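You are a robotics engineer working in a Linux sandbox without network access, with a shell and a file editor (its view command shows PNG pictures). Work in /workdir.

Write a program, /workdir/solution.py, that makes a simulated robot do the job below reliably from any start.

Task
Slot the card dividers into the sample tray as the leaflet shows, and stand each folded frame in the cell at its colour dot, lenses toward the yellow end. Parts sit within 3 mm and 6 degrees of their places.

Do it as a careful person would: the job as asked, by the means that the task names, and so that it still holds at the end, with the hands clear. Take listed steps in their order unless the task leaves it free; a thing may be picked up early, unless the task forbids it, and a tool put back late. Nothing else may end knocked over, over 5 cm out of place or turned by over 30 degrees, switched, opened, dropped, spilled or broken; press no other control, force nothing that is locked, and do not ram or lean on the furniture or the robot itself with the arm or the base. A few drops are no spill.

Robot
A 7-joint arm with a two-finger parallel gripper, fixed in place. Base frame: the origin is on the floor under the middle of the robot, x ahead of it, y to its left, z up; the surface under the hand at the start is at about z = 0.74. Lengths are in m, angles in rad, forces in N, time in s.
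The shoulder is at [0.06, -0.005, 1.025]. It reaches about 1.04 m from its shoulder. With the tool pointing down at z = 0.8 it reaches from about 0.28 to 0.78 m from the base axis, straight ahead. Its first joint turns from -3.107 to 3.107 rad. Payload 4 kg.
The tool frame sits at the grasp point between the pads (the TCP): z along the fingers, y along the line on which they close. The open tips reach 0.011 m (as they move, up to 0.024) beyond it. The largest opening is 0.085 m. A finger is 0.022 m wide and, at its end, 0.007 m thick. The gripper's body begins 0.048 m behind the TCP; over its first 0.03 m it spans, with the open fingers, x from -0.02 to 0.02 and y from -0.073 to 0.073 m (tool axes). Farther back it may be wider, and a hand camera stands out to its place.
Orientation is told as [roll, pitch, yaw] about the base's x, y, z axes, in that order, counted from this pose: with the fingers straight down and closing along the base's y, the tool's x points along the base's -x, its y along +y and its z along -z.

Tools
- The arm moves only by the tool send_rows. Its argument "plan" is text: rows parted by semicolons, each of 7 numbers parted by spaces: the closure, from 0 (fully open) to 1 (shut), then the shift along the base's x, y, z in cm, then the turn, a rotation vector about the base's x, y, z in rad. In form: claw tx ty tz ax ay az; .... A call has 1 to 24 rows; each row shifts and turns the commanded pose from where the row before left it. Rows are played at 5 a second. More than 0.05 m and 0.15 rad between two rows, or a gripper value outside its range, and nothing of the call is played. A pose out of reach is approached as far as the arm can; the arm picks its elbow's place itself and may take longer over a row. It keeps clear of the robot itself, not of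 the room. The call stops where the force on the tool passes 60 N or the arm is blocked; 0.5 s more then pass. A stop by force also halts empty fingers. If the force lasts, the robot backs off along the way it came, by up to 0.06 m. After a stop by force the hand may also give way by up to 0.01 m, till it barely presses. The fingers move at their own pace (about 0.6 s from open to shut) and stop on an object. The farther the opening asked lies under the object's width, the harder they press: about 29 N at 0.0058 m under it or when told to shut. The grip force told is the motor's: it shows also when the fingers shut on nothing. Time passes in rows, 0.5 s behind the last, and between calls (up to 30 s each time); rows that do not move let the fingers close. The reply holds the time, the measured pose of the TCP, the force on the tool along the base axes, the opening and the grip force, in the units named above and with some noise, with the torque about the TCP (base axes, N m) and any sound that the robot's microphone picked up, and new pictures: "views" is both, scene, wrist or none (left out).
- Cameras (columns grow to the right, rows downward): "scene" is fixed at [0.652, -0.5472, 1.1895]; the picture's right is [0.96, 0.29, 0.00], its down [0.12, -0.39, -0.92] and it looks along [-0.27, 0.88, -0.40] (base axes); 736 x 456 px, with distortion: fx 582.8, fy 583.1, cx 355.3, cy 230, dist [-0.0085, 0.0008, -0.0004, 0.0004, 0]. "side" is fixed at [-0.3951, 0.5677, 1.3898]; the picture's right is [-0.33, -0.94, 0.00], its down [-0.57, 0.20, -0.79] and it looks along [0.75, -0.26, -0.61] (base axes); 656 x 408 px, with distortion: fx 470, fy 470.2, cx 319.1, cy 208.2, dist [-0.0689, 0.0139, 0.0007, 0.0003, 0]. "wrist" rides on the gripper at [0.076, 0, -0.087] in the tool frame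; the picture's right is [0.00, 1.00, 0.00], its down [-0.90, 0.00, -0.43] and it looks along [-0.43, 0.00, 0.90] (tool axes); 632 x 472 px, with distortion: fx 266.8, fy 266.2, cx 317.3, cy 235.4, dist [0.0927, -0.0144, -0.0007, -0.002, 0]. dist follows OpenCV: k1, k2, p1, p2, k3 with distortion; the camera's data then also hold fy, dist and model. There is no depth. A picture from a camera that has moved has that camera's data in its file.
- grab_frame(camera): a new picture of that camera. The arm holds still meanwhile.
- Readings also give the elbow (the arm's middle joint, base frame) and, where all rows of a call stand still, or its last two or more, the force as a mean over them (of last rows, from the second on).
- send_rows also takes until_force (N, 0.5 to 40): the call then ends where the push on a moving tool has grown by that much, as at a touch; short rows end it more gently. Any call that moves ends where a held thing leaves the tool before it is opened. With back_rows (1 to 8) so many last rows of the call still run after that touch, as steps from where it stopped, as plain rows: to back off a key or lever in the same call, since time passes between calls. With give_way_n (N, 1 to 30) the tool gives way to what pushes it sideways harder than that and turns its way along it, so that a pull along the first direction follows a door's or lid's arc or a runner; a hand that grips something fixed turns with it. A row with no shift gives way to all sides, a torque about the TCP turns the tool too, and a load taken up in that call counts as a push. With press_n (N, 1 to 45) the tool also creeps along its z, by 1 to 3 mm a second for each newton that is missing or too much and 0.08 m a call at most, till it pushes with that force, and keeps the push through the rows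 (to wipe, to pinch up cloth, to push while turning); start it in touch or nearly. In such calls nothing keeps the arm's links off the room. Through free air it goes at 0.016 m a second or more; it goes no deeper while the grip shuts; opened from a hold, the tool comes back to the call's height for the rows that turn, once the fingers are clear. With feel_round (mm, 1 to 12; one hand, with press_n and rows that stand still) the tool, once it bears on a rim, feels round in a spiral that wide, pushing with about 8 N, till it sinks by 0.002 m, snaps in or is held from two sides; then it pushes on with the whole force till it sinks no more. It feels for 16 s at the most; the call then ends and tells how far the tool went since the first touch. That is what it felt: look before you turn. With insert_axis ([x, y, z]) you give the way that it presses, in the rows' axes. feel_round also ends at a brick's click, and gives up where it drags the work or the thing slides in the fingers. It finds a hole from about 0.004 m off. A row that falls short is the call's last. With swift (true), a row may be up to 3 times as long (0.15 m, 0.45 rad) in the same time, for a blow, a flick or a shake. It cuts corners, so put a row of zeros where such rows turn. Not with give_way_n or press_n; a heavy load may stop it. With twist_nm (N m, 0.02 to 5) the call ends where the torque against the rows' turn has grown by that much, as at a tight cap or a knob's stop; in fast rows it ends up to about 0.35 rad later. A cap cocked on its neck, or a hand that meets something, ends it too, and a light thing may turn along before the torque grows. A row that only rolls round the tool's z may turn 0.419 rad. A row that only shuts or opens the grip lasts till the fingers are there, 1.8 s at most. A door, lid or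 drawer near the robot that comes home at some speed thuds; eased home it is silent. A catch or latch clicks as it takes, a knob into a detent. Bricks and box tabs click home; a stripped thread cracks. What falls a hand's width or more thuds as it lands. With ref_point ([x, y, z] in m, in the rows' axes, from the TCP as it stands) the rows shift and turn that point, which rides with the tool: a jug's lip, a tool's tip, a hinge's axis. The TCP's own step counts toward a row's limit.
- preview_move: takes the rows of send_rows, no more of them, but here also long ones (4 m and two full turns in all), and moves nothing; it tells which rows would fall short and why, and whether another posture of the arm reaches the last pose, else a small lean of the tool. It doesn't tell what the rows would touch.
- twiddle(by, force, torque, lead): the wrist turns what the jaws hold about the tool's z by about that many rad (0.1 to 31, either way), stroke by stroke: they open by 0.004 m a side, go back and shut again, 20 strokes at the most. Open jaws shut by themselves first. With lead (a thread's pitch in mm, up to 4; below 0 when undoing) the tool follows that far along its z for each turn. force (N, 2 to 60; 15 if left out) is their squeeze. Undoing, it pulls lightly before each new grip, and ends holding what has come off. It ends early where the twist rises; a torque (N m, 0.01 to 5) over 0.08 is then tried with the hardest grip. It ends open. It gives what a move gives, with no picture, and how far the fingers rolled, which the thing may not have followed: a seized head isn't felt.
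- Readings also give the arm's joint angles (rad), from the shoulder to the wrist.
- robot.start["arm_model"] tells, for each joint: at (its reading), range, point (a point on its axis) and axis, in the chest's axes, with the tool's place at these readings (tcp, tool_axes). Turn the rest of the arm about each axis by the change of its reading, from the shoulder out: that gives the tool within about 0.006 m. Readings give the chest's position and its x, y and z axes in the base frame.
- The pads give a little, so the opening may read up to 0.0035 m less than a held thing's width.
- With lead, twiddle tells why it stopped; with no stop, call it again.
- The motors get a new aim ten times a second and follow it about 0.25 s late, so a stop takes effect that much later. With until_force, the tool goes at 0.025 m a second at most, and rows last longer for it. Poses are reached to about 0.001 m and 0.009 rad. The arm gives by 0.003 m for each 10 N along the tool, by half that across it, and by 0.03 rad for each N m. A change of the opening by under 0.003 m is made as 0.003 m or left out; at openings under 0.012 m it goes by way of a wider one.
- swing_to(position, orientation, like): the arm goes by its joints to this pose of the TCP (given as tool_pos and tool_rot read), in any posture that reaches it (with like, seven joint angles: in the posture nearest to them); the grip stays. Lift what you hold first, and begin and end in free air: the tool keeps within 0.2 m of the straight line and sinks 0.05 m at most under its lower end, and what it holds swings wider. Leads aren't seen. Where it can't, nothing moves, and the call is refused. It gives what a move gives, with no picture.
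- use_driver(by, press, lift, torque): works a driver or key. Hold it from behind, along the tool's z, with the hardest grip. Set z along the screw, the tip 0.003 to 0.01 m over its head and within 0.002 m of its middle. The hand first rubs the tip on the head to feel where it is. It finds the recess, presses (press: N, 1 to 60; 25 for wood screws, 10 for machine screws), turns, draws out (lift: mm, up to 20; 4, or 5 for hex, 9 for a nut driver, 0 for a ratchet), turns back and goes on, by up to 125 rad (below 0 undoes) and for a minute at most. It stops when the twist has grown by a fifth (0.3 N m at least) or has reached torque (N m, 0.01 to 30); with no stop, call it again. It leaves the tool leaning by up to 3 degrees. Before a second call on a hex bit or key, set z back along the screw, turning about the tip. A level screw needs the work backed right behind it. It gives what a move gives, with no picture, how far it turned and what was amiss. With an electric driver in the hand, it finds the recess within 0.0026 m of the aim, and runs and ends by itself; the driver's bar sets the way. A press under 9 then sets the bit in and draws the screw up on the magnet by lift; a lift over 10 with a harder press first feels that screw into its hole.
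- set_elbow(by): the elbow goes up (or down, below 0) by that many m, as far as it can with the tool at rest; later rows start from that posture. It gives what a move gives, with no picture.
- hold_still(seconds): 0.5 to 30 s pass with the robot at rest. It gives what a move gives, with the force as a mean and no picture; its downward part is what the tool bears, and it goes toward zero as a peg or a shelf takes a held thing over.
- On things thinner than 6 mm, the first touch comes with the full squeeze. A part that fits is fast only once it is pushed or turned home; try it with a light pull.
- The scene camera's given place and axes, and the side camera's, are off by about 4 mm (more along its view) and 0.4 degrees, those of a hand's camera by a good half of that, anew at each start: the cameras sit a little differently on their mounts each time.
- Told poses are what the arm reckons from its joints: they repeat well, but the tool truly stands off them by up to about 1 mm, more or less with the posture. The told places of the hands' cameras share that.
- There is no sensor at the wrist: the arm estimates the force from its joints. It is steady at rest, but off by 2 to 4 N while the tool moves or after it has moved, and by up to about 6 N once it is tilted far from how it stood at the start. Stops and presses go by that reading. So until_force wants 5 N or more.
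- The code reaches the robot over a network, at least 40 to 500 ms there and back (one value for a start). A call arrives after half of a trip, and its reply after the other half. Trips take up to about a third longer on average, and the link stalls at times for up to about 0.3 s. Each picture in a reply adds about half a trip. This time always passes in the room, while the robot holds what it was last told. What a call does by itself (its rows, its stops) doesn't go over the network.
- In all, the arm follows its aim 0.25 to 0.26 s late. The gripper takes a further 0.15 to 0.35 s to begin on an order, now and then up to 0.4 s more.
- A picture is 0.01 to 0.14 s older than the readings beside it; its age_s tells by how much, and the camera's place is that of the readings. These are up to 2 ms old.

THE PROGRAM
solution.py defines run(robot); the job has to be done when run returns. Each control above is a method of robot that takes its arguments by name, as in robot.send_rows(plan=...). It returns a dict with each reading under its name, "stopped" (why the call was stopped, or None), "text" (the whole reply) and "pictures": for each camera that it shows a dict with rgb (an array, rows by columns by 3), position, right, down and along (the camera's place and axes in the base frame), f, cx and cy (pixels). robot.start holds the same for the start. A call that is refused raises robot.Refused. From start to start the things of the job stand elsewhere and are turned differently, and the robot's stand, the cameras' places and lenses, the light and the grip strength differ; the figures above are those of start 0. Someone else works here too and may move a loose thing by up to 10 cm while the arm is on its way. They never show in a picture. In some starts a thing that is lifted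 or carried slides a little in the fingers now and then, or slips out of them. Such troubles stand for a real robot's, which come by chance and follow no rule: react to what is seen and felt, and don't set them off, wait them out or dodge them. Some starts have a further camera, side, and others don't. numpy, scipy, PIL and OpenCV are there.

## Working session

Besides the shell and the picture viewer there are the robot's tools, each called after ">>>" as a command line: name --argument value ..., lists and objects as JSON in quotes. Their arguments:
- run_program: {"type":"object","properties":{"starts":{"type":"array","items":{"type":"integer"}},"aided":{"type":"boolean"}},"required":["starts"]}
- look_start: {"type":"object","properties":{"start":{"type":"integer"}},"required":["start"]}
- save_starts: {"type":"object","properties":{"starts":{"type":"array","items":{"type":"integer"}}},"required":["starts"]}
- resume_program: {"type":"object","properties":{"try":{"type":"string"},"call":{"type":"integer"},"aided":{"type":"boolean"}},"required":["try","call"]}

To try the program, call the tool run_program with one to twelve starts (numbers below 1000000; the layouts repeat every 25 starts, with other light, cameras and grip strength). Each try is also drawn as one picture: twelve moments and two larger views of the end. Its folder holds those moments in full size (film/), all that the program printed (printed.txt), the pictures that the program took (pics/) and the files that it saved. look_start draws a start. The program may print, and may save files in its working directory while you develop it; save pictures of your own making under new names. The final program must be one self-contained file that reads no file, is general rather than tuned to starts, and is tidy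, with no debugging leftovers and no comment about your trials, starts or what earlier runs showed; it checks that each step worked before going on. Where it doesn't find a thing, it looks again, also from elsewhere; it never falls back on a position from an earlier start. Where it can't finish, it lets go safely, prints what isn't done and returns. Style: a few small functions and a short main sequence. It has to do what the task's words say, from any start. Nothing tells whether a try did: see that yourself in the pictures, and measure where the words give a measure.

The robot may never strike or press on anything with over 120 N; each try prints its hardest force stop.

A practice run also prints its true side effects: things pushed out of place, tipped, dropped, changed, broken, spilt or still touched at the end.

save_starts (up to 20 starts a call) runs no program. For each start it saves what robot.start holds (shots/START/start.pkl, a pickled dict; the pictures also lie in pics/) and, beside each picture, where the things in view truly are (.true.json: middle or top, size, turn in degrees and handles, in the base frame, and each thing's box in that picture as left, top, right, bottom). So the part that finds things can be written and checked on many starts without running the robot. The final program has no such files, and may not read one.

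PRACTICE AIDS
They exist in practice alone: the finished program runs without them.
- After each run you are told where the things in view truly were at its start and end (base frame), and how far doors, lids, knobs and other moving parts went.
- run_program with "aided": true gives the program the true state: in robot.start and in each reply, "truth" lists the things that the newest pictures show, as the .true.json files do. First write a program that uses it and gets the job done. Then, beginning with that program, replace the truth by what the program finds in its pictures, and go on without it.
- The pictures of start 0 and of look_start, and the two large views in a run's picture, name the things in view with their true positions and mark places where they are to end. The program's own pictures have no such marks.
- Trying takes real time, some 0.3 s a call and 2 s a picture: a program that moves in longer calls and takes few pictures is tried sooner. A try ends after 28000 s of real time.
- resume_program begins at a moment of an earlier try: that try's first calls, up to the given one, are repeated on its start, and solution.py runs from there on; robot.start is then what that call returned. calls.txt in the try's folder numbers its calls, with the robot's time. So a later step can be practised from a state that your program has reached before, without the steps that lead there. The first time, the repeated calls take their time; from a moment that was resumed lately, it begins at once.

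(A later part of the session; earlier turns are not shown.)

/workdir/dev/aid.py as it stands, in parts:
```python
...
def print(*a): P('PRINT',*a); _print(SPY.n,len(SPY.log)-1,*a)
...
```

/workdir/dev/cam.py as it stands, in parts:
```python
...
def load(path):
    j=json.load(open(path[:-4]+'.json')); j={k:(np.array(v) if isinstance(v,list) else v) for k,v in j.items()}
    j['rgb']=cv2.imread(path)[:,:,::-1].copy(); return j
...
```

```bash
cd /workdir && grep -v "is_home/is_home/visit tray\|carry/visit" runs/051_start244/log.txt | awk '($1>=30 && $1<=110) || ($1>=395 && $1<=452)' | cut -c1-520; python3 - <<'E'
import pickle,numpy as np
L=pickle.load(open('/workdir/runs/051_start244/log.pkl','rb'))
for n,tag,r in L['moves']:
    if 425<=n<=452 or n>498: print(n,tag,r['tool_pos'],r['tool_rot'],r['contact_force'],r['grip_width'],r['joint angles'],r['stopped'])
E
```

```text
30 12 take/visit lhold 1.00 1.00 130 d [-1.05 -0.8   0.58 -0.01  0.04 -0.03] true 0.6 1.1 -0.6 yaw 0.2 tilt 0
30 12 take/visit lhold 1.00 1.00 130 d [-1.05 -0.8   0.58 -0.01  0.04 -0.03] true 0.6 1.1 -0.6 yaw 0.2 tilt 0
32 13 take lcard 0.82 1.00 167 d [0.09 0.07 0.07 0.   0.01 0.09] true [ 0.63  1.2  -0.07] yaw 0.1 tilt 0/0
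34 13 take/pinch/grip/open_to z 40.1 F [0.7, 0.0, -1.4] w 2.4 None 
37 14 insert/visit tray 0.96 0.79 337 d [-0.5  -1.07  0.75 -0.09 -0.08  0.06] true 1.1 0.6 -0.8 yaw 0.1 tilt 0
37 14 insert/visit tray 0.79 0.70 280 d [-0.65 -1.1   0.68 -0.1  -0.02  0.14] true 1.2 0.7 -0.7 yaw -0.0 tilt 0
37 14 insert/in_hand lcard 0.92 1.00 108 d [ 0.01  0.32  0.11 -0.    0.11  0.17] true [-0.93 -0.01  0.4 ] yaw -0.2 tilt 4/4
39 15 insert tray 0.93 1.00 80 d [-0.06 -0.38  1.13 -0.07 -0.03  0.12] true 1.1 1.0 -1.1 yaw -0.0 tilt 0
39 15 insert tray 0.86 1.00 73 d [-0.01  0.07  0.08 -0.03 -0.01  0.05] true 1.1 0.6 -0.1 yaw 0.0 tilt 0
39 15 insert/in_hand lcard 0.77 1.00 95 d [ 0.    0.12  0.13 -0.    0.09  0.11] true [-1.09  0.01 -0.74] yaw -0.6 tilt 11/11
47 15 insert/feel z 53.3 F [-1.1, 3.0, 1.9] w 2.4 None 
48 15 insert/feel z 53.7 F [-2.9, 5.1, 1.8] w 2.4 None 
49 15 insert/feel z 51.6 F [-2.4, 3.9, 4.8] w 2.4 None 
53 16 is_home/is_home lcard 0.37 0.33 127 d [ 1.03  1.19  1.77  2.73  1.23 -0.1 ] true [-0.44  0.61  6.22] yaw 0.2 tilt 3/3
53 16 is_home/is_home lcard 0.91 1.00 357 d [ 0.44  0.96  1.38  0.08 -0.98  0.01] true [ 1.54 -0.12 -0.98] yaw 0.1 tilt 4/3
53 16 is_home/is_home lcard 0.91 1.00 355 d [ 0.78  0.98  1.42  0.13 -6.56  0.09] true [ 1.   -0.12 -0.92] yaw 0.0 tilt 4/3
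53 16 is_home/is_home lcard 0.91 1.00 356 d [ 0.57  0.96 -6.09  0.07 -3.8   0.04] true [ 1.32 -0.12 -0.97] yaw 0.1 tilt 4/3
53 16 HOME long divider 1 False
53 16 MOVE long divider 1
59 19 recover/find tray 0.65 0.92 595 d [ 0.14  0.82  0.59 -0.12 -0.06  0.02] true 0.6 -0.2 -0.6 yaw 0.1 tilt 0
59 19 recover/find tray 0.23 0.56 211 d [ 0.23  2.1   0.24 -0.03 -0.01  0.11] true 0.5 -13.5 -0.2 yaw -0.0 tilt 0
59 19 recover/find tray 0.27 0.51 239 d [ 1.   -2.17  0.24  0.02  0.05  0.81] true -0.1 14.8 -0.2 yaw -0.7 tilt 0
59 19 recover/find tray 0.65 0.92 593 d [-11.86   0.82   0.58  -0.13  -0.05   0.02] true 0.6 -0.2 -0.6 yaw 0.1 tilt 0
59 19 recover/find tray 0.65 0.92 593 d [12.14  0.81  0.58 -0.13 -0.05  0.02] true 0.6 -0.2 -0.6 yaw 0.1 tilt 0
59 19 recover/find lhold 1.00 1.00 366 d [ 0.15  0.74  1.3  -0.    0.01  0.18] true -0.2 1.1 -1.3 yaw 0.1 tilt 0
59 19 recover/find lhold 1.00 1.00 366 d [  0.15 -11.26   1.3   -0.     0.01   0.18] true -0.2 1.1 -1.3 yaw 0.1 tilt 0
59 19 recover/find lhold 0.36 1.00 126 d [ 1.11  0.05  0.38  0.01 -0.    0.15] true -1.1 13.8 -0.4 yaw 0.1 tilt 0
59 19 recover/find lhold 1.00 1.00 366 d [-11.82   0.75   1.3   -0.     0.01   0.18] true -0.2 1.1 -1.3 yaw 0.1 tilt 0
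59 19 recover/find lhold 1.00 1.00 366 d [12.14  0.74  1.3  -0.    0.01  0.17] true -0.2 1.1 -1.3 yaw 0.1 tilt 0
59 19 recover/find shold 1.00 1.00 68 d [-0.2   0.04  0.27 -0.   -0.01 -0.33] 
59 19 recover/find shold 1.00 1.00 68 d [ -0.19 -11.93   0.26  -0.    -0.01  -0.34] 
59 19 recover/find shold 1.00 1.00 68 d [-0.19 12.03  0.28 -0.   -0.01 -0.33] 
59 19 recover/find shold 1.00 1.00 68 d [-12.19   0.05   0.27  -0.    -0.01  -0.34] 
59 19 recover/find shold 1.00 1.00 68 d [11.79  0.05  0.27 -0.   -0.01 -0.33] 
59 19 recover/find lcard 0.95 0.82 771 d [-1.42  1.42 -2.75 11.53 -2.21 -0.56] true [ 0.98  0.37 -2.35] yaw -0.1 tilt 3/3
59 19 PRINT FOUND 0.95 771 [   0   73   28    0   -3 -180]  [ 0.98  0.37 -2.35] yaw -0.1 tilt 3/3
59 19 PRINT TAKE x 0 roll 15 d 12[0.71 0.77 0.79 1.49 0.06 0.26]
62 20 recover/take lcard 0.85 0.82 988 d [-0.02 -0.25 -0.    0.27  0.06 -0.08] true [-0.97 -0.06 -2.35] yaw -0.1 tilt 3/3
64 20 recover/take/touch/feel z 57.2 F [0.7, 0.9, -0.6] w 21.9 None 
65 20 recover/take/touch z 53.4 F [0.2, 1.4, -3.3] w 21.9 None 
66 20 recover/take/grip/open_to z 54.4 F [4.1, 2.2, -0.2] w 4.4 None 
70 21 recover/regrip/visit lhold 0.99 0.80 76 d [ 0.91 -0.53  0.6  -0.    0.03 -0.12] true -1.1 1.6 -0.6 yaw 0.2 tilt 0
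70 21 recover/regrip/visit lhold 0.99 0.80 76 d [ 0.91 -0.54  0.6  -0.    0.03 -0.12] true -1.1 1.6 -0.6 yaw 0.2 tilt 0
73 21 recover/regrip/feel z 58.9 F [0.4, 1.3, 1.1] w 2.4 stopped in row 8: the force on the tool changed by as much as was asked; the commanded pose now lies on the ro 
74 21 recover/regrip/open_to z 58.4 F [1.0, 1.3, -1.3] w 12.8 None 
77 21 recover/regrip/pinch/grip/open_to z 48.0 F [-1.0, 1.0, -1.4] w 2.4 None 
80 22 insert/visit tray 0.99 0.91 343 d [-1.91  0.79  0.79 -0.04 -0.08  0.59] true 1.5 1.0 -0.8 yaw -0.5 tilt 0
80 22 insert/visit tray 0.99 0.91 343 d [-1.92  0.79  0.79 -0.04 -0.08  0.59] true 1.5 1.0 -0.8 yaw -0.5 tilt 0
80 22 insert/in_hand lcard 0.92 0.33 110 d [-0.    0.68  0.23 -0.01  0.08  0.57] true [-1.16  0.07 -0.14] yaw 0.2 tilt 4/4
82 23 insert tray 0.71 0.49 77 d [ 0.23 -0.08  0.13 -0.03  0.02 -0.04] true 1.2 1.1 -0.1 yaw -0.5 tilt 0
82 23 insert tray 0.71 0.49 77 d [ 0.23 -0.08  0.13 -0.03  0.02 -0.04] true 1.2 1.1 -0.1 yaw -0.5 tilt 0
82 23 insert/in_hand lcard 0.87 1.00 106 d [ 0.01  0.09  0.08 -0.    0.1   0.04] true [-0.61  0.42 -0.4 ] yaw -0.0 tilt 13/13
85 23 insert/feel z 51.9 F [0.6, 1.3, 1.7] w 2.4 None 
86 23 insert/feel z 52.2 F [-2.0, 4.7, 2.5] w 2.4 None 
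87 23 insert/feel z 50.5 F [-1.3, 2.1, 5.3] w 2.4 None 
91 24 is_home/is_home lcard 0.88 1.00 345 d [ 0.73  0.02  1.79  0.15 -0.06 -0.03] true [-0.22  0.29 -1.79] yaw -0.4 tilt 0/0
91 24 is_home/is_home lcard 0.88 1.00 348 d [ 0.3   0.02 -5.75  0.13  2.8  -0.05] true [-0.06  0.28 -1.77] yaw -0.4 tilt 0/0
91 24 is_home/is_home lcard 0.88 1.00 347 d [ 1.09  0.02 -5.66  0.15 -2.93 -0.02] true [-0.3   0.29 -1.79] yaw -0.5 tilt 0/0
91 24 is_home/is_home lcard 0.88 1.00 346 d [  0.66   0.01 -13.19   0.09  -0.1   -0.04] true [-0.14  0.28 -1.81] yaw -0.4 tilt 0/0
91 24 PRINT HOME long divider 1 True
91 24 MOVE long divider 2
94 25 take/visit lhold 1.00 1.00 127 d [-0.73  0.56  0.61  0.01  0.05  0.  ] true -0.4 1.1 -0.6 yaw 0.2 tilt 0
94 25 take/visit lhold 1.00 1.00 127 d [-0.73  0.56  0.61  0.01  0.05  0.  ] true -0.4 1.1 -0.6 yaw 0.2 tilt 0
96 26 take lcard 0.85 1.00 171 d [-0.27 -0.07  0.07  0.    0.01 -0.01] true [-0.28  0.94 -0.07] yaw 0.2 tilt 0/0
98 26 take/pinch/grip/open_to z 39.4 F [0.0, 1.4, 0.1] w 2.4 None 
101 27 insert/visit tray 0.99 0.93 280 d [-0.72  1.01  0.64 -0.06 -0.01 -0.02] true 1.2 0.2 -0.6 yaw -0.5 tilt 0
101 27 insert/visit tray 0.99 0.93 280 d [-0.72  1.01  0.65 -0.06 -0.01 -0.02] true 1.2 0.2 -0.6 yaw -0.5 tilt 0
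101 27 insert/in_hand lcard 0.96 1.00 112 d [-0.01  0.62  0.26 -0.01  0.07  0.34] true [-0.21  0.5  -0.16] yaw -0.4 tilt 0/0
103 28 insert tray 0.79 0.71 141 d [-0.09  0.26  0.73 -0.06 -0.05 -0.04] true 1.3 -0.1 -0.7 yaw -0.4 tilt 0
103 28 insert tray 0.79 0.71 141 d [-0.09  0.25  0.72 -0.06 -0.05 -0.04] true 1.3 -0.1 -0.7 yaw -0.4 tilt 0
103 28 insert/in_hand lcard 0.90 1.00 111 d [ 0.   -0.01  0.15  0.    0.08  0.01] true [-0.99  0.71 -0.1 ] yaw 0.2 tilt 1/2
107 28 insert/feel z 51.7 F [-0.1, -0.3, -0.6] w 2.4 None 
108 28 insert/feel z 51.4 F [-2.3, 3.7, -2.0] w 2.4 None 
109 28 insert/feel z 48.3 F [-2.2, 1.3, -0.2] w 2.4 None 
395 79 back_off/lift SHORT time_s: 641.0 tool_pos: [0.5405, 0.3387, 0.9985] tool_rot: [0.005, -0.003, 0.053] contact_force: [0.8, 3.6, -3.3] torque: [-0.52, 0.21, 0.06] grip_width: 0.0275 grasp_force: 0.1 joint angles: [1.08, 1.216, 1.941, 1.007, -1.449, 2.059, -3.065] elbow: [0.2592, 0.3429, 1.165] out of reach, approached as far as the arm can: row 1 (r [1.08, 1.216, 1.941, 1.007, -1.449, 2.059, -3.065]
396 79 is_home/is_home/visit/travel SHORT time_s: 642.2 tool_pos: [0.5392, 0.3377, 0.9986] tool_rot: [0.005, -0.003, 0.053] contact_force: [-0.3, 1.7, -1.7] torque: [-0.28, 0.09, -0.01] grip_width: 0.0275 grasp_force: 0.0 joint angles: [1.084, 1.216, 1.943, 1.016, -1.445, 2.059, -3.06] elbow: [0.258, 0.3439, 1.165] out of reach, approached as far as the arm can: row 3 ( [1.084, 1.216, 1.943, 1.016, -1.445, 2.059, -3.06]
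396 79 PRINT TROUBLE is_home/is_home/visit/travel the arm did not get there
397 79 back_off/lift SHORT time_s: 643.0 tool_pos: [0.5382, 0.3361, 1.0073] tool_rot: [0.005, -0.003, 0.053] contact_force: [-0.3, 1.4, -1.7] torque: [-0.18, -0.02, -0.15] grip_width: 0.0275 grasp_force: 0.1 joint angles: [1.084, 1.19, 1.918, 1.002, -1.415, 2.054, -3.067] elbow: [0.2559, 0.341, 1.1759] out of reach, approached as far as the arm can: row 1 [1.084, 1.19, 1.918, 1.002, -1.415, 2.054, -3.067]
397 79 MOVE pink frame
398 79 take/travel SHORT time_s: 644.4 tool_pos: [0.5379, 0.3353, 1.0072] tool_rot: [0.0, -0.012, 0.052] contact_force: [-0.3, 2.0, -3.2] torque: [-0.16, -0.01, -0.02] grip_width: 0.0275 grasp_force: 0.1 joint angles: [1.091, 1.192, 1.925, 1.014, -1.41, 2.047, -3.058] elbow: [0.2539, 0.3419, 1.1749] out of reach, approached as far as the arm can: row 3  [1.091, 1.192, 1.925, 1.014, -1.41, 2.047, -3.058]
398 79 PRINT TROUBLE take/travel the arm did not get there
399 79 back_off/lift SHORT time_s: 645.2 tool_pos: [0.538, 0.3336, 1.0166] tool_rot: [0.0, -0.01, 0.052] contact_force: [0.1, 0.5, -1.8] torque: [-0.09, 0.08, -0.06] grip_width: 0.0275 grasp_force: 0.1 joint angles: [1.084, 1.175, 1.923, 0.993, -1.401, 2.058, -3.067] elbow: [0.2551, 0.338, 1.1819] out of reach, approached as far as the arm can: row 1 (row [1.084, 1.175, 1.923, 0.993, -1.401, 2.058, -3.067]
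400 79 is_home/is_home/visit/travel SHORT time_s: 646.4 tool_pos: [0.5367, 0.3328, 1.0164] tool_rot: [0.005, -0.004, 0.061] contact_force: [-0.5, 1.1, -2.5] torque: [-0.1, 0.03, -0.04] grip_width: 0.0275 grasp_force: 0.1 joint angles: [1.08, 1.173, 1.918, 0.993, -1.401, 2.061, -3.056] elbow: [0.2559, 0.338, 1.182] out of reach, approached as far as the arm can: row 3 (r [1.08, 1.173, 1.918, 0.993, -1.401, 2.061, -3.056]
400 79 PRINT TROUBLE is_home/is_home/visit/travel the arm did not get there
401 79 back_off/lift SHORT time_s: 647.2 tool_pos: [0.5361, 0.3316, 1.0255] tool_rot: [0.005, -0.004, 0.061] contact_force: [-0.1, -0.2, -2.4] torque: [0.14, 0.15, -0.03] grip_width: 0.0275 grasp_force: 0.1 joint angles: [1.079, 1.145, 1.89, 0.976, -1.37, 2.054, -3.065] elbow: [0.254, 0.3329, 1.1927] out of reach, approached as far as the arm can: row 1 ( [1.079, 1.145, 1.89, 0.976, -1.37, 2.054, -3.065]
401 79 MOVE green frame
402 79 take/travel SHORT time_s: 648.6 tool_pos: [0.5354, 0.3302, 1.025] tool_rot: [0.005, -0.004, 0.061] contact_force: [0.8, 0.1, -2.9] torque: [0.09, 0.14, -0.14] grip_width: 0.0275 grasp_force: 0.1 joint angles: [1.08, 1.145, 1.892, 0.984, -1.367, 2.054, -3.058] elbow: [0.2541, 0.334, 1.1931] out of reach, approached as far as the arm can: row 3 (ro [1.08, 1.145, 1.892, 0.984, -1.367, 2.054, -3.058]
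402 79 PRINT TROUBLE take/travel the arm did not get there
403 79 back_off/lift SHORT time_s: 649.4 tool_pos: [0.5347, 0.3289, 1.0343] tool_rot: [0.005, -0.004, 0.061] contact_force: [-0.6, 0.6, -2.1] torque: [0.03, -0.02, -0.08] grip_width: 0.0275 grasp_force: 0.0 joint angles: [1.075, 1.127, 1.888, 0.963, -1.358, 2.063, -3.067] elbow: [0.254, 0.3302, 1.1991] out of reach, approached as far as the arm can: row 1 [1.075, 1.127, 1.888, 0.963, -1.358, 2.063, -3.067]
404 79 is_home/is_home/visit/travel SHORT time_s: 650.6 tool_pos: [0.5341, 0.3279, 1.0342] tool_rot: [0.005, -0.004, 0.061] contact_force: [0.2, 0.3, -2.8] torque: [0.02, 0.12, -0.06] grip_width: 0.0275 grasp_force: 0.0 joint angles: [1.077, 1.129, 1.89, 0.969, -1.356, 2.063, -3.063] elbow: [0.254, 0.3311, 1.199] out of reach, approached as far as the arm can: row 3 (ro [1.077, 1.129, 1.89, 0.969, -1.356, 2.063, -3.063]
404 79 PRINT TROUBLE is_home/is_home/visit/travel the arm did not get there
405 79 back_off/lift SHORT time_s: 651.4 tool_pos: [0.5331, 0.3265, 1.0426] tool_rot: [0.002, -0.011, 0.07] contact_force: [0.8, 0.8, -2.0] torque: [-0.22, 0.2, -0.14] grip_width: 0.0275 grasp_force: 0.1 joint angles: [1.082, 1.101, 1.866, 0.96, -1.319, 2.051, -3.06] elbow: [0.2501, 0.3269, 1.209] out of reach, approached as far as the arm can: row 1 (row [1.082, 1.101, 1.866, 0.96, -1.319, 2.051, -3.06]
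405 79 MOVE black frame
406 79 take/travel SHORT time_s: 652.8 tool_pos: [0.5327, 0.3253, 1.043] tool_rot: [0.005, -0.003, 0.07] contact_force: [-0.2, 0.0, -1.2] torque: [0.13, -0.05, -0.13] grip_width: 0.0275 grasp_force: 0.1 joint angles: [1.077, 1.1, 1.861, 0.956, -1.321, 2.056, -3.06] elbow: [0.251, 0.326, 1.21] out of reach, approached as far as the arm can: row 3 (row 3: [1.077, 1.1, 1.861, 0.956, -1.321, 2.056, -3.06]
406 79 PRINT TROUBLE take/travel the arm did not get there
407 79 back_off/lift SHORT time_s: 653.6 tool_pos: [0.5318, 0.3237, 1.0516] tool_rot: [0.005, -0.005, 0.079] contact_force: [-1.0, 0.1, -1.5] torque: [-0.02, 0.06, -0.17] grip_width: 0.0275 grasp_force: 0.1 joint angles: [1.07, 1.084, 1.857, 0.939, -1.312, 2.065, -3.058] elbow: [0.252, 0.3221, 1.2159] out of reach, approached as far as the arm can: row 1  [1.07, 1.084, 1.857, 0.939, -1.312, 2.065, -3.058]
408 79 is_home/is_home/visit/travel SHORT time_s: 654.8 tool_pos: [0.5308, 0.3232, 1.051] tool_rot: [0.005, -0.003, 0.079] contact_force: [-0.4, 0.8, -2.3] torque: [0.05, 0.05, -0.08] grip_width: 0.0275 grasp_force: 0.0 joint angles: [1.077, 1.077, 1.84, 0.948, -1.292, 2.054, -3.056] elbow: [0.249, 0.3218, 1.2191] out of reach, approached as far as the arm can: row 3 (r [1.077, 1.077, 1.84, 0.948, -1.292, 2.054, -3.056]
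408 79 PRINT TROUBLE is_home/is_home/visit/travel the arm did not get there
409 79 back_off/lift SHORT time_s: 655.6 tool_pos: [0.5297, 0.3225, 1.0599] tool_rot: [0.002, -0.012, 0.079] contact_force: [0.7, 0.9, -0.8] torque: [0.0, 0.3, -0.17] grip_width: 0.0275 grasp_force: 0.1 joint angles: [1.079, 1.063, 1.845, 0.934, -1.283, 2.058, -3.063] elbow: [0.247, 0.3199, 1.2241] out of reach, approached as far as the arm can: row 1 (ro [1.079, 1.063, 1.845, 0.934, -1.283, 2.058, -3.063]
409 79 MOVE red frame
410 79 take/travel SHORT time_s: 657.0 tool_pos: [0.529, 0.3212, 1.0598] tool_rot: [0.007, -0.005, 0.079] contact_force: [0.7, 1.0, -1.3] torque: [-0.18, 0.25, -0.18] grip_width: 0.0275 grasp_force: 0.0 joint angles: [1.075, 1.051, 1.815, 0.935, -1.262, 2.051, -3.063] elbow: [0.2469, 0.3179, 1.2291] out of reach, approached as far as the arm can: row 3  [1.075, 1.051, 1.815, 0.935, -1.262, 2.051, -3.063]
410 79 PRINT TROUBLE take/travel the arm did not get there
411 79 back_off/lift SHORT time_s: 657.9 tool_pos: [0.5282, 0.3195, 1.0684] tool_rot: [0.005, -0.005, 0.087] contact_force: [-0.1, 1.1, -2.4] torque: [-0.05, 0.28, -0.07] grip_width: 0.0275 grasp_force: 0.0 joint angles: [1.068, 1.035, 1.813, 0.915, -1.257, 2.061, -3.063] elbow: [0.2469, 0.3141, 1.234] out of reach, approached as far as the arm can: row 1 [1.068, 1.035, 1.813, 0.915, -1.257, 2.061, -3.063]
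412 79 is_home/is_home/visit/travel SHORT time_s: 659.0 tool_pos: [0.5277, 0.3185, 1.0672] tool_rot: [0.005, -0.005, 0.087] contact_force: [0.3, 0.8, -1.4] torque: [-0.07, 0.35, -0.01] grip_width: 0.0275 grasp_force: 0.1 joint angles: [1.072, 1.037, 1.815, 0.923, -1.253, 2.059, -3.056] elbow: [0.2469, 0.3141, 1.234] out of reach, approached as far as the arm can: row 3  [1.072, 1.037, 1.815, 0.923, -1.253, 2.059, -3.056]
< truncated lines 105-137 >
...did not get there
431 79 back_off/lift SHORT time_s: 678.7 tool_pos: [0.5145, 0.2992, 1.1173] tool_rot: [0.002, -0.009, 0.126] contact_force: [-0.2, 1.8, -2.0] torque: [-0.09, 0.09, -0.13] grip_width: 0.0275 grasp_force: 0.1 joint angles: [1.063, 0.895, 1.679, 0.859, -1.08, 2.054, -3.056] elbow: [0.2331, 0.2841, 1.283] out of reach, approached as far as the arm can: row 1  [1.063, 0.895, 1.679, 0.859, -1.08, 2.054, -3.056]
432 79 is_home/is_home/visit/travel SHORT time_s: 679.9 tool_pos: [0.5144, 0.2984, 1.1158] tool_rot: [-0.005, -0.003, 0.125] contact_force: [0.9, 2.8, -2.4] torque: [-0.44, 0.32, -0.02] grip_width: 0.0275 grasp_force: 0.1 joint angles: [1.059, 0.899, 1.679, 0.853, -1.075, 2.059, -3.056] elbow: [0.2341, 0.2848, 1.282] out of reach, approached as far as the arm can: row 3 [1.059, 0.899, 1.679, 0.853, -1.075, 2.059, -3.056]
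432 79 PRINT TROUBLE is_home/is_home/visit/travel the arm did not get there
433 79 back_off/lift SHORT time_s: 680.7 tool_pos: [0.5136, 0.2976, 1.1199] tool_rot: [0.002, -0.008, 0.126] contact_force: [-0.5, 1.3, -2.2] torque: [-0.12, 0.05, -0.03] grip_width: 0.0275 grasp_force: 0.1 joint angles: [1.061, 0.89, 1.679, 0.857, -1.075, 2.058, -3.054] elbow: [0.2319, 0.2828, 1.285] out of reach, approached as far as the arm can: row 1  [1.061, 0.89, 1.679, 0.857, -1.075, 2.058, -3.054]
433 79 MOVE red frame
434 79 take/travel SHORT time_s: 682.1 tool_pos: [0.5136, 0.2965, 1.1198] tool_rot: [-0.005, -0.003, 0.135] contact_force: [-0.2, 1.9, -3.2] torque: [-0.17, 0.06, 0.06] grip_width: 0.0275 grasp_force: 0.0 joint angles: [1.058, 0.881, 1.649, 0.846, -1.049, 2.053, -3.056] elbow: [0.2321, 0.28, 1.2869] out of reach, approached as far as the arm can: row 3  [1.058, 0.881, 1.649, 0.846, -1.049, 2.053, -3.056]
434 79 PRINT TROUBLE take/travel the arm did not get there
435 79 back_off/lift SHORT time_s: 682.9 tool_pos: [0.5129, 0.2957, 1.1245] tool_rot: [0.002, -0.009, 0.135] contact_force: [0.7, 0.5, -2.4] torque: [0.02, 0.14, 0.0] grip_width: 0.0275 grasp_force: 0.0 joint angles: [1.058, 0.873, 1.651, 0.848, -1.049, 2.053, -3.054] elbow: [0.2309, 0.2779, 1.291] out of reach, approached as far as the arm can: row 1 (ro [1.058, 0.873, 1.651, 0.848, -1.049, 2.053, -3.054]
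436 79 is_home/is_home/visit/travel SHORT time_s: 684.1 tool_pos: [0.5122, 0.2949, 1.1231] tool_rot: [0.0, 0.0, 0.134] contact_force: [-0.5, 2.1, -1.5] torque: [-0.3, 0.05, -0.11] grip_width: 0.0275 grasp_force: 0.0 joint angles: [1.052, 0.874, 1.646, 0.845, -1.047, 2.058, -3.054] elbow: [0.2318, 0.278, 1.2897] out of reach, approached as far as the arm can: row 3 (row  [1.052, 0.874, 1.646, 0.845, -1.047, 2.058, -3.054]
436 79 PRINT TROUBLE is_home/is_home/visit/travel the arm did not get there
437 79 back_off/lift SHORT time_s: 684.9 tool_pos: [0.5116, 0.294, 1.1274] tool_rot: [0.0, -0.002, 0.134] contact_force: [0.5, -0.7, -2.8] torque: [0.05, 0.13, -0.15] grip_width: 0.0275 grasp_force: 0.0 joint angles: [1.047, 0.867, 1.644, 0.833, -1.047, 2.066, -3.06] elbow: [0.2333, 0.276, 1.2919] out of reach, approached as far as the arm can: row 1 (row [1.047, 0.867, 1.644, 0.833, -1.047, 2.066, -3.06]
437 79 MOVE brown frame
438 79 take/travel SHORT time_s: 686.3 tool_pos: [0.5115, 0.2937, 1.1264] tool_rot: [0.0, -0.002, 0.134] contact_force: [1.1, 0.1, -2.1] torque: [-0.07, 0.21, -0.16] grip_width: 0.0275 grasp_force: 0.1 joint angles: [1.051, 0.864, 1.632, 0.838, -1.033, 2.058, -3.061] elbow: [0.2319, 0.275, 1.293] out of reach, approached as far as the arm can: row 3 (ro [1.051, 0.864, 1.632, 0.838, -1.033, 2.058, -3.061]
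438 79 PRINT TROUBLE take/travel the arm did not get there
439 79 back_off/lift SHORT time_s: 687.1 tool_pos: [0.5103, 0.2927, 1.1302] tool_rot: [0.004, -0.014, 0.134] contact_force: [2.4, 1.2, -1.5] torque: [-0.04, 0.43, -0.01] grip_width: 0.0275 grasp_force: 0.0 joint angles: [1.063, 0.855, 1.639, 0.852, -1.026, 2.049, -3.054] elbow: [0.2269, 0.275, 1.296] out of reach, approached as far as the arm can: row 1 ( [1.063, 0.855, 1.639, 0.852, -1.026, 2.049, -3.054]
440 79 is_home/is_home/visit/travel SHORT time_s: 688.3 tool_pos: [0.5098, 0.2921, 1.1292] tool_rot: [0.0, -0.002, 0.142] contact_force: [0.4, 0.8, -1.9] torque: [-0.04, 0.25, 0.04] grip_width: 0.0275 grasp_force: 0.1 joint angles: [1.052, 0.857, 1.63, 0.84, -1.026, 2.059, -3.051] elbow: [0.2301, 0.2739, 1.295] out of reach, approached as far as the arm can: row 3 (row  [1.052, 0.857, 1.63, 0.84, -1.026, 2.059, -3.051]
440 79 PRINT TROUBLE is_home/is_home/visit/travel the arm did not get there
441 79 back_off/lift SHORT time_s: 689.1 tool_pos: [0.5094, 0.291, 1.1339] tool_rot: [0.0, -0.002, 0.142] contact_force: [0.1, 1.2, -2.5] torque: [-0.2, 0.19, -0.02] grip_width: 0.0275 grasp_force: 0.0 joint angles: [1.045, 0.838, 1.593, 0.824, -0.998, 2.056, -3.067] elbow: [0.2291, 0.2681, 1.3011] out of reach, approached as far as the arm can: row 1 (ro [1.045, 0.838, 1.593, 0.824, -0.998, 2.056, -3.067]
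441 79 MOVE blue frame
442 79 take/travel SHORT time_s: 690.5 tool_pos: [0.509, 0.29, 1.1326] tool_rot: [0.0, -0.002, 0.142] contact_force: [0.4, 2.0, -1.7] torque: [-0.32, 0.3, 0.06] grip_width: 0.0275 grasp_force: 0.1 joint angles: [1.049, 0.838, 1.597, 0.834, -0.995, 2.051, -3.061] elbow: [0.228, 0.269, 1.3011] out of reach, approached as far as the arm can: row 3 (row 3:  [1.049, 0.838, 1.597, 0.834, -0.995, 2.051, -3.061]
442 79 PRINT TROUBLE take/travel the arm did not get there
443 79 back_off/lift SHORT time_s: 691.2 tool_pos: [0.5086, 0.289, 1.1369] tool_rot: [0.003, -0.014, 0.142] contact_force: [-0.1, 0.7, -2.0] torque: [0.02, 0.09, -0.11] grip_width: 0.0275 grasp_force: 0.1 joint angles: [1.059, 0.829, 1.604, 0.843, -0.99, 2.042, -3.056] elbow: [0.224, 0.269, 1.304] out of reach, approached as far as the arm can: row 1 (row [1.059, 0.829, 1.604, 0.843, -0.99, 2.042, -3.056]
444 79 is_home/is_home/visit/travel SHORT time_s: 692.4 tool_pos: [0.5073, 0.2876, 1.1357] tool_rot: [0.0, -0.001, 0.142] contact_force: [0.4, 1.5, -1.4] torque: [-0.16, 0.12, -0.1] grip_width: 0.0275 grasp_force: 0.1 joint angles: [1.052, 0.833, 1.597, 0.838, -0.988, 2.054, -3.058] elbow: [0.227, 0.2682, 1.3031] out of reach, approached as far as the arm can: row 3 (ro [1.052, 0.833, 1.597, 0.838, -0.988, 2.054, -3.058]
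444 79 PRINT TROUBLE is_home/is_home/visit/travel the arm did not get there
445 79 back_off/lift SHORT time_s: 693.2 tool_pos: [0.5073, 0.2875, 1.1387] tool_rot: [0.0, -0.001, 0.142] contact_force: [0.1, 1.5, -2.4] torque: [-0.12, 0.06, -0.13] grip_width: 0.0275 grasp_force: 0.1 joint angles: [1.045, 0.829, 1.595, 0.824, -0.99, 2.061, -3.063] elbow: [0.2281, 0.2659, 1.304] out of reach, approached as far as the arm can: row 1 (ro [1.045, 0.829, 1.595, 0.824, -0.99, 2.061, -3.063]
445 79 MOVE pink frame
446 79 take/travel SHORT time_s: 694.6 tool_pos: [0.5066, 0.286, 1.1381] tool_rot: [0.007, -0.007, 0.133] contact_force: [0.6, 1.8, -2.2] torque: [-0.28, 0.05, -0.28] grip_width: 0.0275 grasp_force: 0.0 joint angles: [1.056, 0.824, 1.6, 0.848, -0.986, 2.049, -3.06] elbow: [0.2249, 0.267, 1.3062] out of reach, approached as far as the arm can: row 3 (row [1.056, 0.824, 1.6, 0.848, -0.986, 2.049, -3.06]
446 79 PRINT TROUBLE take/travel the arm did not get there
447 79 back_off/lift SHORT time_s: 695.4 tool_pos: [0.506, 0.2852, 1.141] tool_rot: [0.007, -0.007, 0.133] contact_force: [-1.5, 1.4, -2.8] torque: [-0.17, -0.24, -0.16] grip_width: 0.0275 grasp_force: 0.0 joint angles: [1.052, 0.82, 1.599, 0.84, -0.986, 2.056, -3.063] elbow: [0.2248, 0.265, 1.3069] out of reach, approached as far as the arm can: row 1 (r [1.052, 0.82, 1.599, 0.84, -0.986, 2.056, -3.063]
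448 79 is_home/is_home/visit/travel SHORT time_s: 696.6 tool_pos: [0.5058, 0.2844, 1.1399] tool_rot: [-0.005, -0.009, 0.133] contact_force: [1.7, 0.8, -0.4] torque: [-0.07, 0.26, -0.04] grip_width: 0.0275 grasp_force: 0.0 joint angles: [1.059, 0.824, 1.604, 0.843, -0.976, 2.051, -3.06] elbow: [0.2232, 0.2671, 1.3059] out of reach, approached as far as the arm can: row 3 [1.059, 0.824, 1.604, 0.843, -0.976, 2.051, -3.06]
448 79 PRINT TROUBLE is_home/is_home/visit/travel the arm did not get there
449 79 back_off/lift SHORT time_s: 697.4 tool_pos: [0.5053, 0.2837, 1.143] tool_rot: [0.001, -0.014, 0.132] contact_force: [0.1, 2.0, -2.0] torque: [-0.23, 0.26, -0.23] grip_width: 0.0275 grasp_force: 0.1 joint angles: [1.061, 0.817, 1.606, 0.846, -0.976, 2.049, -3.058] elbow: [0.2219, 0.2658, 1.3081] out of reach, approached as far as the arm can: row 1  [1.061, 0.817, 1.606, 0.846, -0.976, 2.049, -3.058]
449 79 MOVE green frame
450 79 take/travel SHORT time_s: 698.8 tool_pos: [0.5049, 0.2828, 1.1417] tool_rot: [-0.002, 0.0, 0.141] contact_force: [0.0, 2.4, -0.8] torque: [-0.4, 0.14, -0.05] grip_width: 0.0275 grasp_force: 0.1 joint angles: [1.049, 0.819, 1.597, 0.834, -0.976, 2.061, -3.053] elbow: [0.2262, 0.2649, 1.3069] out of reach, approached as far as the arm can: row 3 (r [1.049, 0.819, 1.597, 0.834, -0.976, 2.061, -3.053]
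450 79 PRINT TROUBLE take/travel the arm did not get there
451 79 back_off/lift SHORT time_s: 699.6 tool_pos: [0.5045, 0.282, 1.1448] tool_rot: [0.005, -0.005, 0.141] contact_force: [-0.8, 1.0, -1.6] torque: [-0.08, -0.09, -0.02] grip_width: 0.0275 grasp_force: 0.1 joint angles: [1.049, 0.801, 1.566, 0.836, -0.953, 2.049, -3.061] elbow: [0.223, 0.2601, 1.3132] out of reach, approached as far as the arm can: row 1 [1.049, 0.801, 1.566, 0.836, -0.953, 2.049, -3.061]
452 79 is_home/is_home/visit/travel SHORT time_s: 700.8 tool_pos: [0.504, 0.2815, 1.1436] tool_rot: [-0.002, 0.0, 0.141] contact_force: [-0.8, 0.5, -0.3] torque: [-0.08, -0.08, -0.01] grip_width: 0.0275 grasp_force: 0.1 joint angles: [1.049, 0.805, 1.566, 0.833, -0.949, 2.053, -3.06] elbow: [0.224, 0.261, 1.312] out of reach, approached as far as the arm can: row 3 (row [1.049, 0.805, 1.566, 0.833, -0.949, 2.053, -3.06]
452 79 PRINT TROUBLE is_home/is_home/visit/travel the arm did not get there
425 back_off/lift [0.5185, 0.3034, 1.106] [0.002, -0.009, 0.117] [0.2, -0.3, -5.0] 0.0275 [1.065, 0.925, 1.707, 0.873, -1.115, 2.053, -3.056] None
426 take/travel [0.5176, 0.3034, 1.1053] [0.002, -0.009, 0.117] [0.0, 2.0, -1.3] 0.0275 [1.07, 0.925, 1.709, 0.881, -1.114, 2.049, -3.053] None
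427 back_off/lift [0.5171, 0.3024, 1.1098] [0.002, -0.009, 0.117] [1.1, 1.7, -2.6] 0.0275 [1.065, 0.92, 1.707, 0.869, -1.112, 2.056, -3.058] None
428 is_home/is_home/visit/travel [0.5168, 0.3012, 1.11] [0.007, -0.002, 0.125] [1.1, 1.4, -2.7] 0.0275 [1.058, 0.908, 1.676, 0.866, -1.091, 2.049, -3.054] None
429 back_off/lift [0.5161, 0.3005, 1.1136] [0.007, -0.002, 0.125] [-0.2, 0.9, -3.2] 0.0275 [1.054, 0.901, 1.674, 0.855, -1.089, 2.056, -3.058] None
430 take/travel [0.5155, 0.3005, 1.1122] [-0.006, -0.004, 0.126] [0.2, 2.7, -1.2] 0.0275 [1.061, 0.906, 1.679, 0.859, -1.08, 2.054, -3.058] None
431 back_off/lift [0.5145, 0.2992, 1.1173] [0.002, -0.009, 0.126] [-0.2, 1.8, -2.0] 0.0275 [1.063, 0.895, 1.679, 0.859, -1.08, 2.054, -3.056] None
432 is_home/is_home/visit/travel [0.5144, 0.2984, 1.1158] [-0.005, -0.003, 0.125] [0.9, 2.8, -2.4] 0.0275 [1.059, 0.899, 1.679, 0.853, -1.075, 2.059, -3.056] None
433 back_off/lift [0.5136, 0.2976, 1.1199] [0.002, -0.008, 0.126] [-0.5, 1.3, -2.2] 0.0275 [1.061, 0.89, 1.679, 0.857, -1.075, 2.058, -3.054] None
434 take/travel [0.5136, 0.2965, 1.1198] [-0.005, -0.003, 0.135] [-0.2, 1.9, -3.2] 0.0275 [1.058, 0.881, 1.649, 0.846, -1.049, 2.053, -3.056] None
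435 back_off/lift [0.5129, 0.2957, 1.1245] [0.002, -0.009, 0.135] [0.7, 0.5, -2.4] 0.0275 [1.058, 0.873, 1.651, 0.848, -1.049, 2.053, -3.054] None
436 is_home/is_home/visit/travel [0.5122, 0.2949, 1.1231] [0.0, 0.0, 0.134] [-0.5, 2.1, -1.5] 0.0275 [1.052, 0.874, 1.646, 0.845, -1.047, 2.058, -3.054] None
437 back_off/lift [0.5116, 0.294, 1.1274] [0.0, -0.002, 0.134] [0.5, -0.7, -2.8] 0.0275 [1.047, 0.867, 1.644, 0.833, -1.047, 2.066, -3.06] None
438 take/travel [0.5115, 0.2937, 1.1264] [0.0, -0.002, 0.134] [1.1, 0.1, -2.1] 0.0275 [1.051, 0.864, 1.632, 0.838, -1.033, 2.058, -3.061] None
439 back_off/lift [0.5103, 0.2927, 1.1302] [0.004, -0.014, 0.134] [2.4, 1.2, -1.5] 0.0275 [1.063, 0.855, 1.639, 0.852, -1.026, 2.049, -3.054] None
440 is_home/is_home/visit/travel [0.5098, 0.2921, 1.1292] [0.0, -0.002, 0.142] [0.4, 0.8, -1.9] 0.0275 [1.052, 0.857, 1.63, 0.84, -1.026, 2.059, -3.051] None
441 back_off/lift [0.5094, 0.291, 1.1339] [0.0, -0.002, 0.142] [0.1, 1.2, -2.5] 0.0275 [1.045, 0.838, 1.593, 0.824, -0.998, 2.056, -3.067] None
442 take/travel [0.509, 0.29, 1.1326] [0.0, -0.002, 0.142] [0.4, 2.0, -1.7] 0.0275 [1.049, 0.838, 1.597, 0.834, -0.995, 2.051, -3.061] None
443 back_off/lift [0.5086, 0.289, 1.1369] [0.003, -0.014, 0.142] [-0.1, 0.7, -2.0] 0.0275 [1.059, 0.829, 1.604, 0.843, -0.99, 2.042, -3.056] None
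444 is_home/is_home/visit/travel [0.5073, 0.2876, 1.1357] [0.0, -0.001, 0.142] [0.4, 1.5, -1.4] 0.0275 [1.052, 0.833, 1.597, 0.838, -0.988, 2.054, -3.058] None
445 back_off/lift [0.5073, 0.2875, 1.1387] [0.0, -0.001, 0.142] [0.1, 1.5, -2.4] 0.0275 [1.045, 0.829, 1.595, 0.824, -0.99, 2.061, -3.063] None
446 take/travel [0.5066, 0.286, 1.1381] [0.007, -0.007, 0.133] [0.6, 1.8, -2.2] 0.0275 [1.056, 0.824, 1.6, 0.848, -0.986, 2.049, -3.06] None
447 back_off/lift [0.506, 0.2852, 1.141] [0.007, -0.007, 0.133] [-1.5, 1.4, -2.8] 0.0275 [1.052, 0.82, 1.599, 0.84, -0.986, 2.056, -3.063] None
448 is_home/is_home/visit/travel [0.5058, 0.2844, 1.1399] [-0.005, -0.009, 0.133] [1.7, 0.8, -0.4] 0.0275 [1.059, 0.824, 1.604, 0.843, -0.976, 2.051, -3.06] None
449 back_off/lift [0.5053, 0.2837, 1.143] [0.001, -0.014, 0.132] [0.1, 2.0, -2.0] 0.0275 [1.061, 0.817, 1.606, 0.846, -0.976, 2.049, -3.058] None
450 take/travel [0.5049, 0.2828, 1.1417] [-0.002, 0.0, 0.141] [0.0, 2.4, -0.8] 0.0275 [1.049, 0.819, 1.597, 0.834, -0.976, 2.061, -3.053] None
451 back_off/lift [0.5045, 0.282, 1.1448] [0.005, -0.005, 0.141] [-0.8, 1.0, -1.6] 0.0275 [1.049, 0.801, 1.566, 0.836, -0.953, 2.049, -3.061] None
452 is_home/is_home/visit/travel [0.504, 0.2815, 1.1436] [-0.002, 0.0, 0.141] [-0.8, 0.5, -0.3] 0.0275 [1.049, 0.805, 1.566, 0.833, -0.949, 2.053, -3.06] None
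499 back_off/lift [0.4806, 0.25, 1.1907] [0.002, -0.012, 0.162] [1.1, 1.6, -3.3] 0.0275 [1.047, 0.649, 1.408, 0.822, -0.745, 2.049, -3.067] None
500 is_home/is_home/visit/travel [0.4799, 0.2486, 1.1888] [0.007, -0.004, 0.171] [-0.4, 1.4, -2.1] 0.0275 [1.042, 0.649, 1.403, 0.829, -0.745, 2.049, -3.054] None
501 back_off/lift [0.4796, 0.2473, 1.1921] [0.007, -0.004, 0.171] [0.0, 1.6, -2.1] 0.0275 [1.037, 0.646, 1.401, 0.819, -0.747, 2.058, -3.056] None
502 lift [0.4789, 0.2472, 1.2028] [0.01, -0.028, 0.171] [1.2, -0.1, -0.9] 0.0275 [1.042, 0.63, 1.407, 0.805, -0.745, 2.058, -3.067] None
```

```bash
cd /workdir && python3 - <<'E'
import pickle,numpy as np,glob
L=pickle.load(open('/workdir/runs/051_start244/log.pkl','rb'))
for n,tag,r in L['moves']:
    if 372<=n<=394 or (n<372 and n>250 and 'is_home' in tag): print(n,tag[-22:],np.round(r['tool_pos'],2),np.round(r['tool_rot'],2),np.round(r['joint angles'],2))
print(pickle.load(open(glob.glob('/workdir/shots/*/start.pkl')[0],'rb'))['arm_model'])
E
grep "SHORT" runs/051_start244/log.txt | head -2 | cut -c1-420
```

```text
263 e/is_home/visit/travel [0.57 0.51 0.85] [ 0.03 -0.01 -0.93] [ 0.78  1.21 -0.05  0.4   0.06  1.5   1.41]
306 e/is_home/visit/travel [0.59 0.47 0.85] [ 0.02 -0.   -0.93] [ 0.73  1.2   0.05  0.44 -0.04  1.49  1.5 ]
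329 e/is_home/visit/travel [0.62 0.43 0.85] [ 0.01 -0.01 -0.93] [ 0.66  1.19  0.04  0.46 -0.03  1.49  1.57]
372 e/is_home/visit/travel [0.56 0.36 0.86] [-0.   -0.    0.06] [ 1.11  1.39  1.78  1.1  -1.5   1.83 -3.06]
373 back_off/lift [0.56 0.36 0.87] [ 0.   -0.    0.07] [ 1.11  1.38  1.78  1.09 -1.49  1.84 -3.06]
374 take/travel [0.55 0.35 0.87] [ 0.   -0.01  0.01] [ 1.12  1.45  1.92  1.18 -1.59  1.93 -3.06]
375 back_off/lift [0.55 0.35 0.88] [ 0.   -0.    0.02] [ 1.13  1.37  1.82  1.16 -1.48  1.87 -3.06]
376 e/is_home/visit/travel [0.55 0.35 0.88] [0.   0.   0.02] [ 1.13  1.38  1.83  1.15 -1.5   1.89 -3.06]
377 back_off/lift [0.55 0.35 0.9 ] [ 0.   -0.    0.02] [ 1.09  1.45  2.04  1.14 -1.66  2.05 -3.06]
378 pinch/open_to [0.55 0.35 0.9 ] [ 0.   -0.    0.02] [ 1.09  1.45  2.04  1.14 -1.66  2.05 -3.06]
379 pinch/travel [0.55 0.35 0.9 ] [0.   0.   0.02] [ 1.11  1.41  1.96  1.14 -1.58  1.99 -3.06]
380 back_off/lift [0.55 0.35 0.91] [ 0.   -0.    0.02] [ 1.1   1.39  1.96  1.12 -1.57  2.   -3.06]
381 e/is_home/visit/travel [0.55 0.35 0.91] [ 0.   -0.    0.03] [ 1.11  1.37  1.93  1.13 -1.54  1.98 -3.06]
382 back_off/lift [0.55 0.35 0.93] [ 0.   -0.    0.03] [ 1.09  1.38  2.01  1.1  -1.59  2.05 -3.06]
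383 pinch/open_to [0.55 0.35 0.93] [ 0.   -0.    0.03] [ 1.09  1.38  2.01  1.1  -1.59  2.05 -3.06]
384 pinch/travel [0.55 0.35 0.93] [ 0.   -0.    0.03] [ 1.09  1.38  2.01  1.1  -1.59  2.05 -3.06]
385 back_off/lift [0.55 0.35 0.95] [ 0.   -0.    0.04] [ 1.08  1.34  2.01  1.07 -1.57  2.06 -3.06]
386 e/is_home/visit/travel [0.55 0.35 0.95] [ 0.   -0.    0.04] [ 1.09  1.33  1.99  1.07 -1.55  2.05 -3.06]
387 back_off/lift [0.54 0.34 0.97] [ 0.01 -0.    0.05] [ 1.08  1.29  1.99  1.05 -1.53  2.06 -3.06]
388 pinch/open_to [0.54 0.34 0.97] [ 0.01 -0.    0.05] [ 1.08  1.29  1.99  1.05 -1.53  2.06 -3.06]
389 pinch/travel [0.54 0.34 0.97] [ 0.01 -0.    0.04] [ 1.08  1.29  1.99  1.05 -1.53  2.06 -3.06]
390 back_off/lift [0.54 0.34 0.98] [ 0.01 -0.    0.04] [ 1.09  1.26  1.96  1.04 -1.49  2.05 -3.07]
391 e/is_home/visit/travel [0.54 0.34 0.98] [ 0.   -0.01  0.05] [ 1.09  1.26  1.97  1.04 -1.48  2.05 -3.06]
392 back_off/lift [0.54 0.34 0.99] [ 0.   -0.01  0.05] [ 1.09  1.24  1.96  1.03 -1.48  2.06 -3.06]
393 pinch/open_to [0.54 0.34 0.99] [ 0.   -0.01  0.05] [ 1.09  1.24  1.96  1.03 -1.48  2.06 -3.06]
394 pinch/travel [0.54 0.34 0.99] [ 0.   -0.    0.05] [ 1.09  1.23  1.94  1.03 -1.46  2.05 -3.06]
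{'at': [0.41137, 0.53931, 0.76934, 1.48911, -0.38415, 1.26746, -2.7386], 'range': [[-3.05433, 3.05433], [-2.19911, 2.19911], [-3.05433, 3.05433], [0.03491, 2.53073], [-3.05433, 3.05433], [-2.04204, 2.04204], [-3.05433, 3.05433]], 'point': [[0.06, 0.0, -0.1284], [0.0621, -0.0049, 0.0], [0.1637, 0.0324, 0.1805], [0.2644, 0.0814, 0.3588], [0.4492, 0.0093, 0.2944], [0.5424, -0.03, 0.2629], [0.5426, -0.0298, 0.0954]], 'axis': [[0.0, 0.0, 1.0], [-0.3999, 0.9166, 0.0], [-0.4707, -0.2054, -0.8581], [0.2598, 0.8971, -0.3573], [-0.8787, 0.373, 0.2978], [0.3909, 0.9204, 0.0005], [-0.0011, -0.0001, 1.0]], 'slides': [False, False, False, False, False, False, False], 'tcp': [0.5428, -0.0298, -0.0466], 'tool_axes': [[-1.0, -0.0013, -0.0011], [-0.0013, 1.0, 0.0001], [0.0011, 0.0001, -1.0]]}
372 79 is_home/is_home/visit/travel SHORT time_s: 616.3 tool_pos: [0.5641, 0.3608, 0.859] tool_rot: [-0.002, -0.005, 0.063] contact_force: [-1.3, 1.0, -0.8] torque: [-0.11, -0.14, 0.06] grip_width: 0.0275 grasp_force: 0.0 joint angles: [1.107, 1.393, 1.777, 1.096, -1.501, 1.827, -3.061] elbow: [0.2572, 0.3659, 1.0929] out of reach, approached as far as the arm can: row  [1.107, 1.393, 1.777, 1.096, -1.501, 1.827, -3.
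373 79 back_off/lift SHORT time_s: 617.1 tool_pos: [0.5633, 0.3613, 0.8693] tool_rot: [0.0, -0.005, 0.07] contact_force: [0.4, 0.6, -2.9] torque: [0.08, 0.12, 0.01] grip_width: 0.0275 grasp_force: 0.0 joint angles: [1.107, 1.375, 1.775, 1.089, -1.487, 1.836, -3.058] elbow: [0.257, 0.3641, 1.1011] out of reach, approached as far as the arm can: row 1 (row  [1.107, 1.375, 1.775, 1.089, -1.487, 1.836, -3.058]
```

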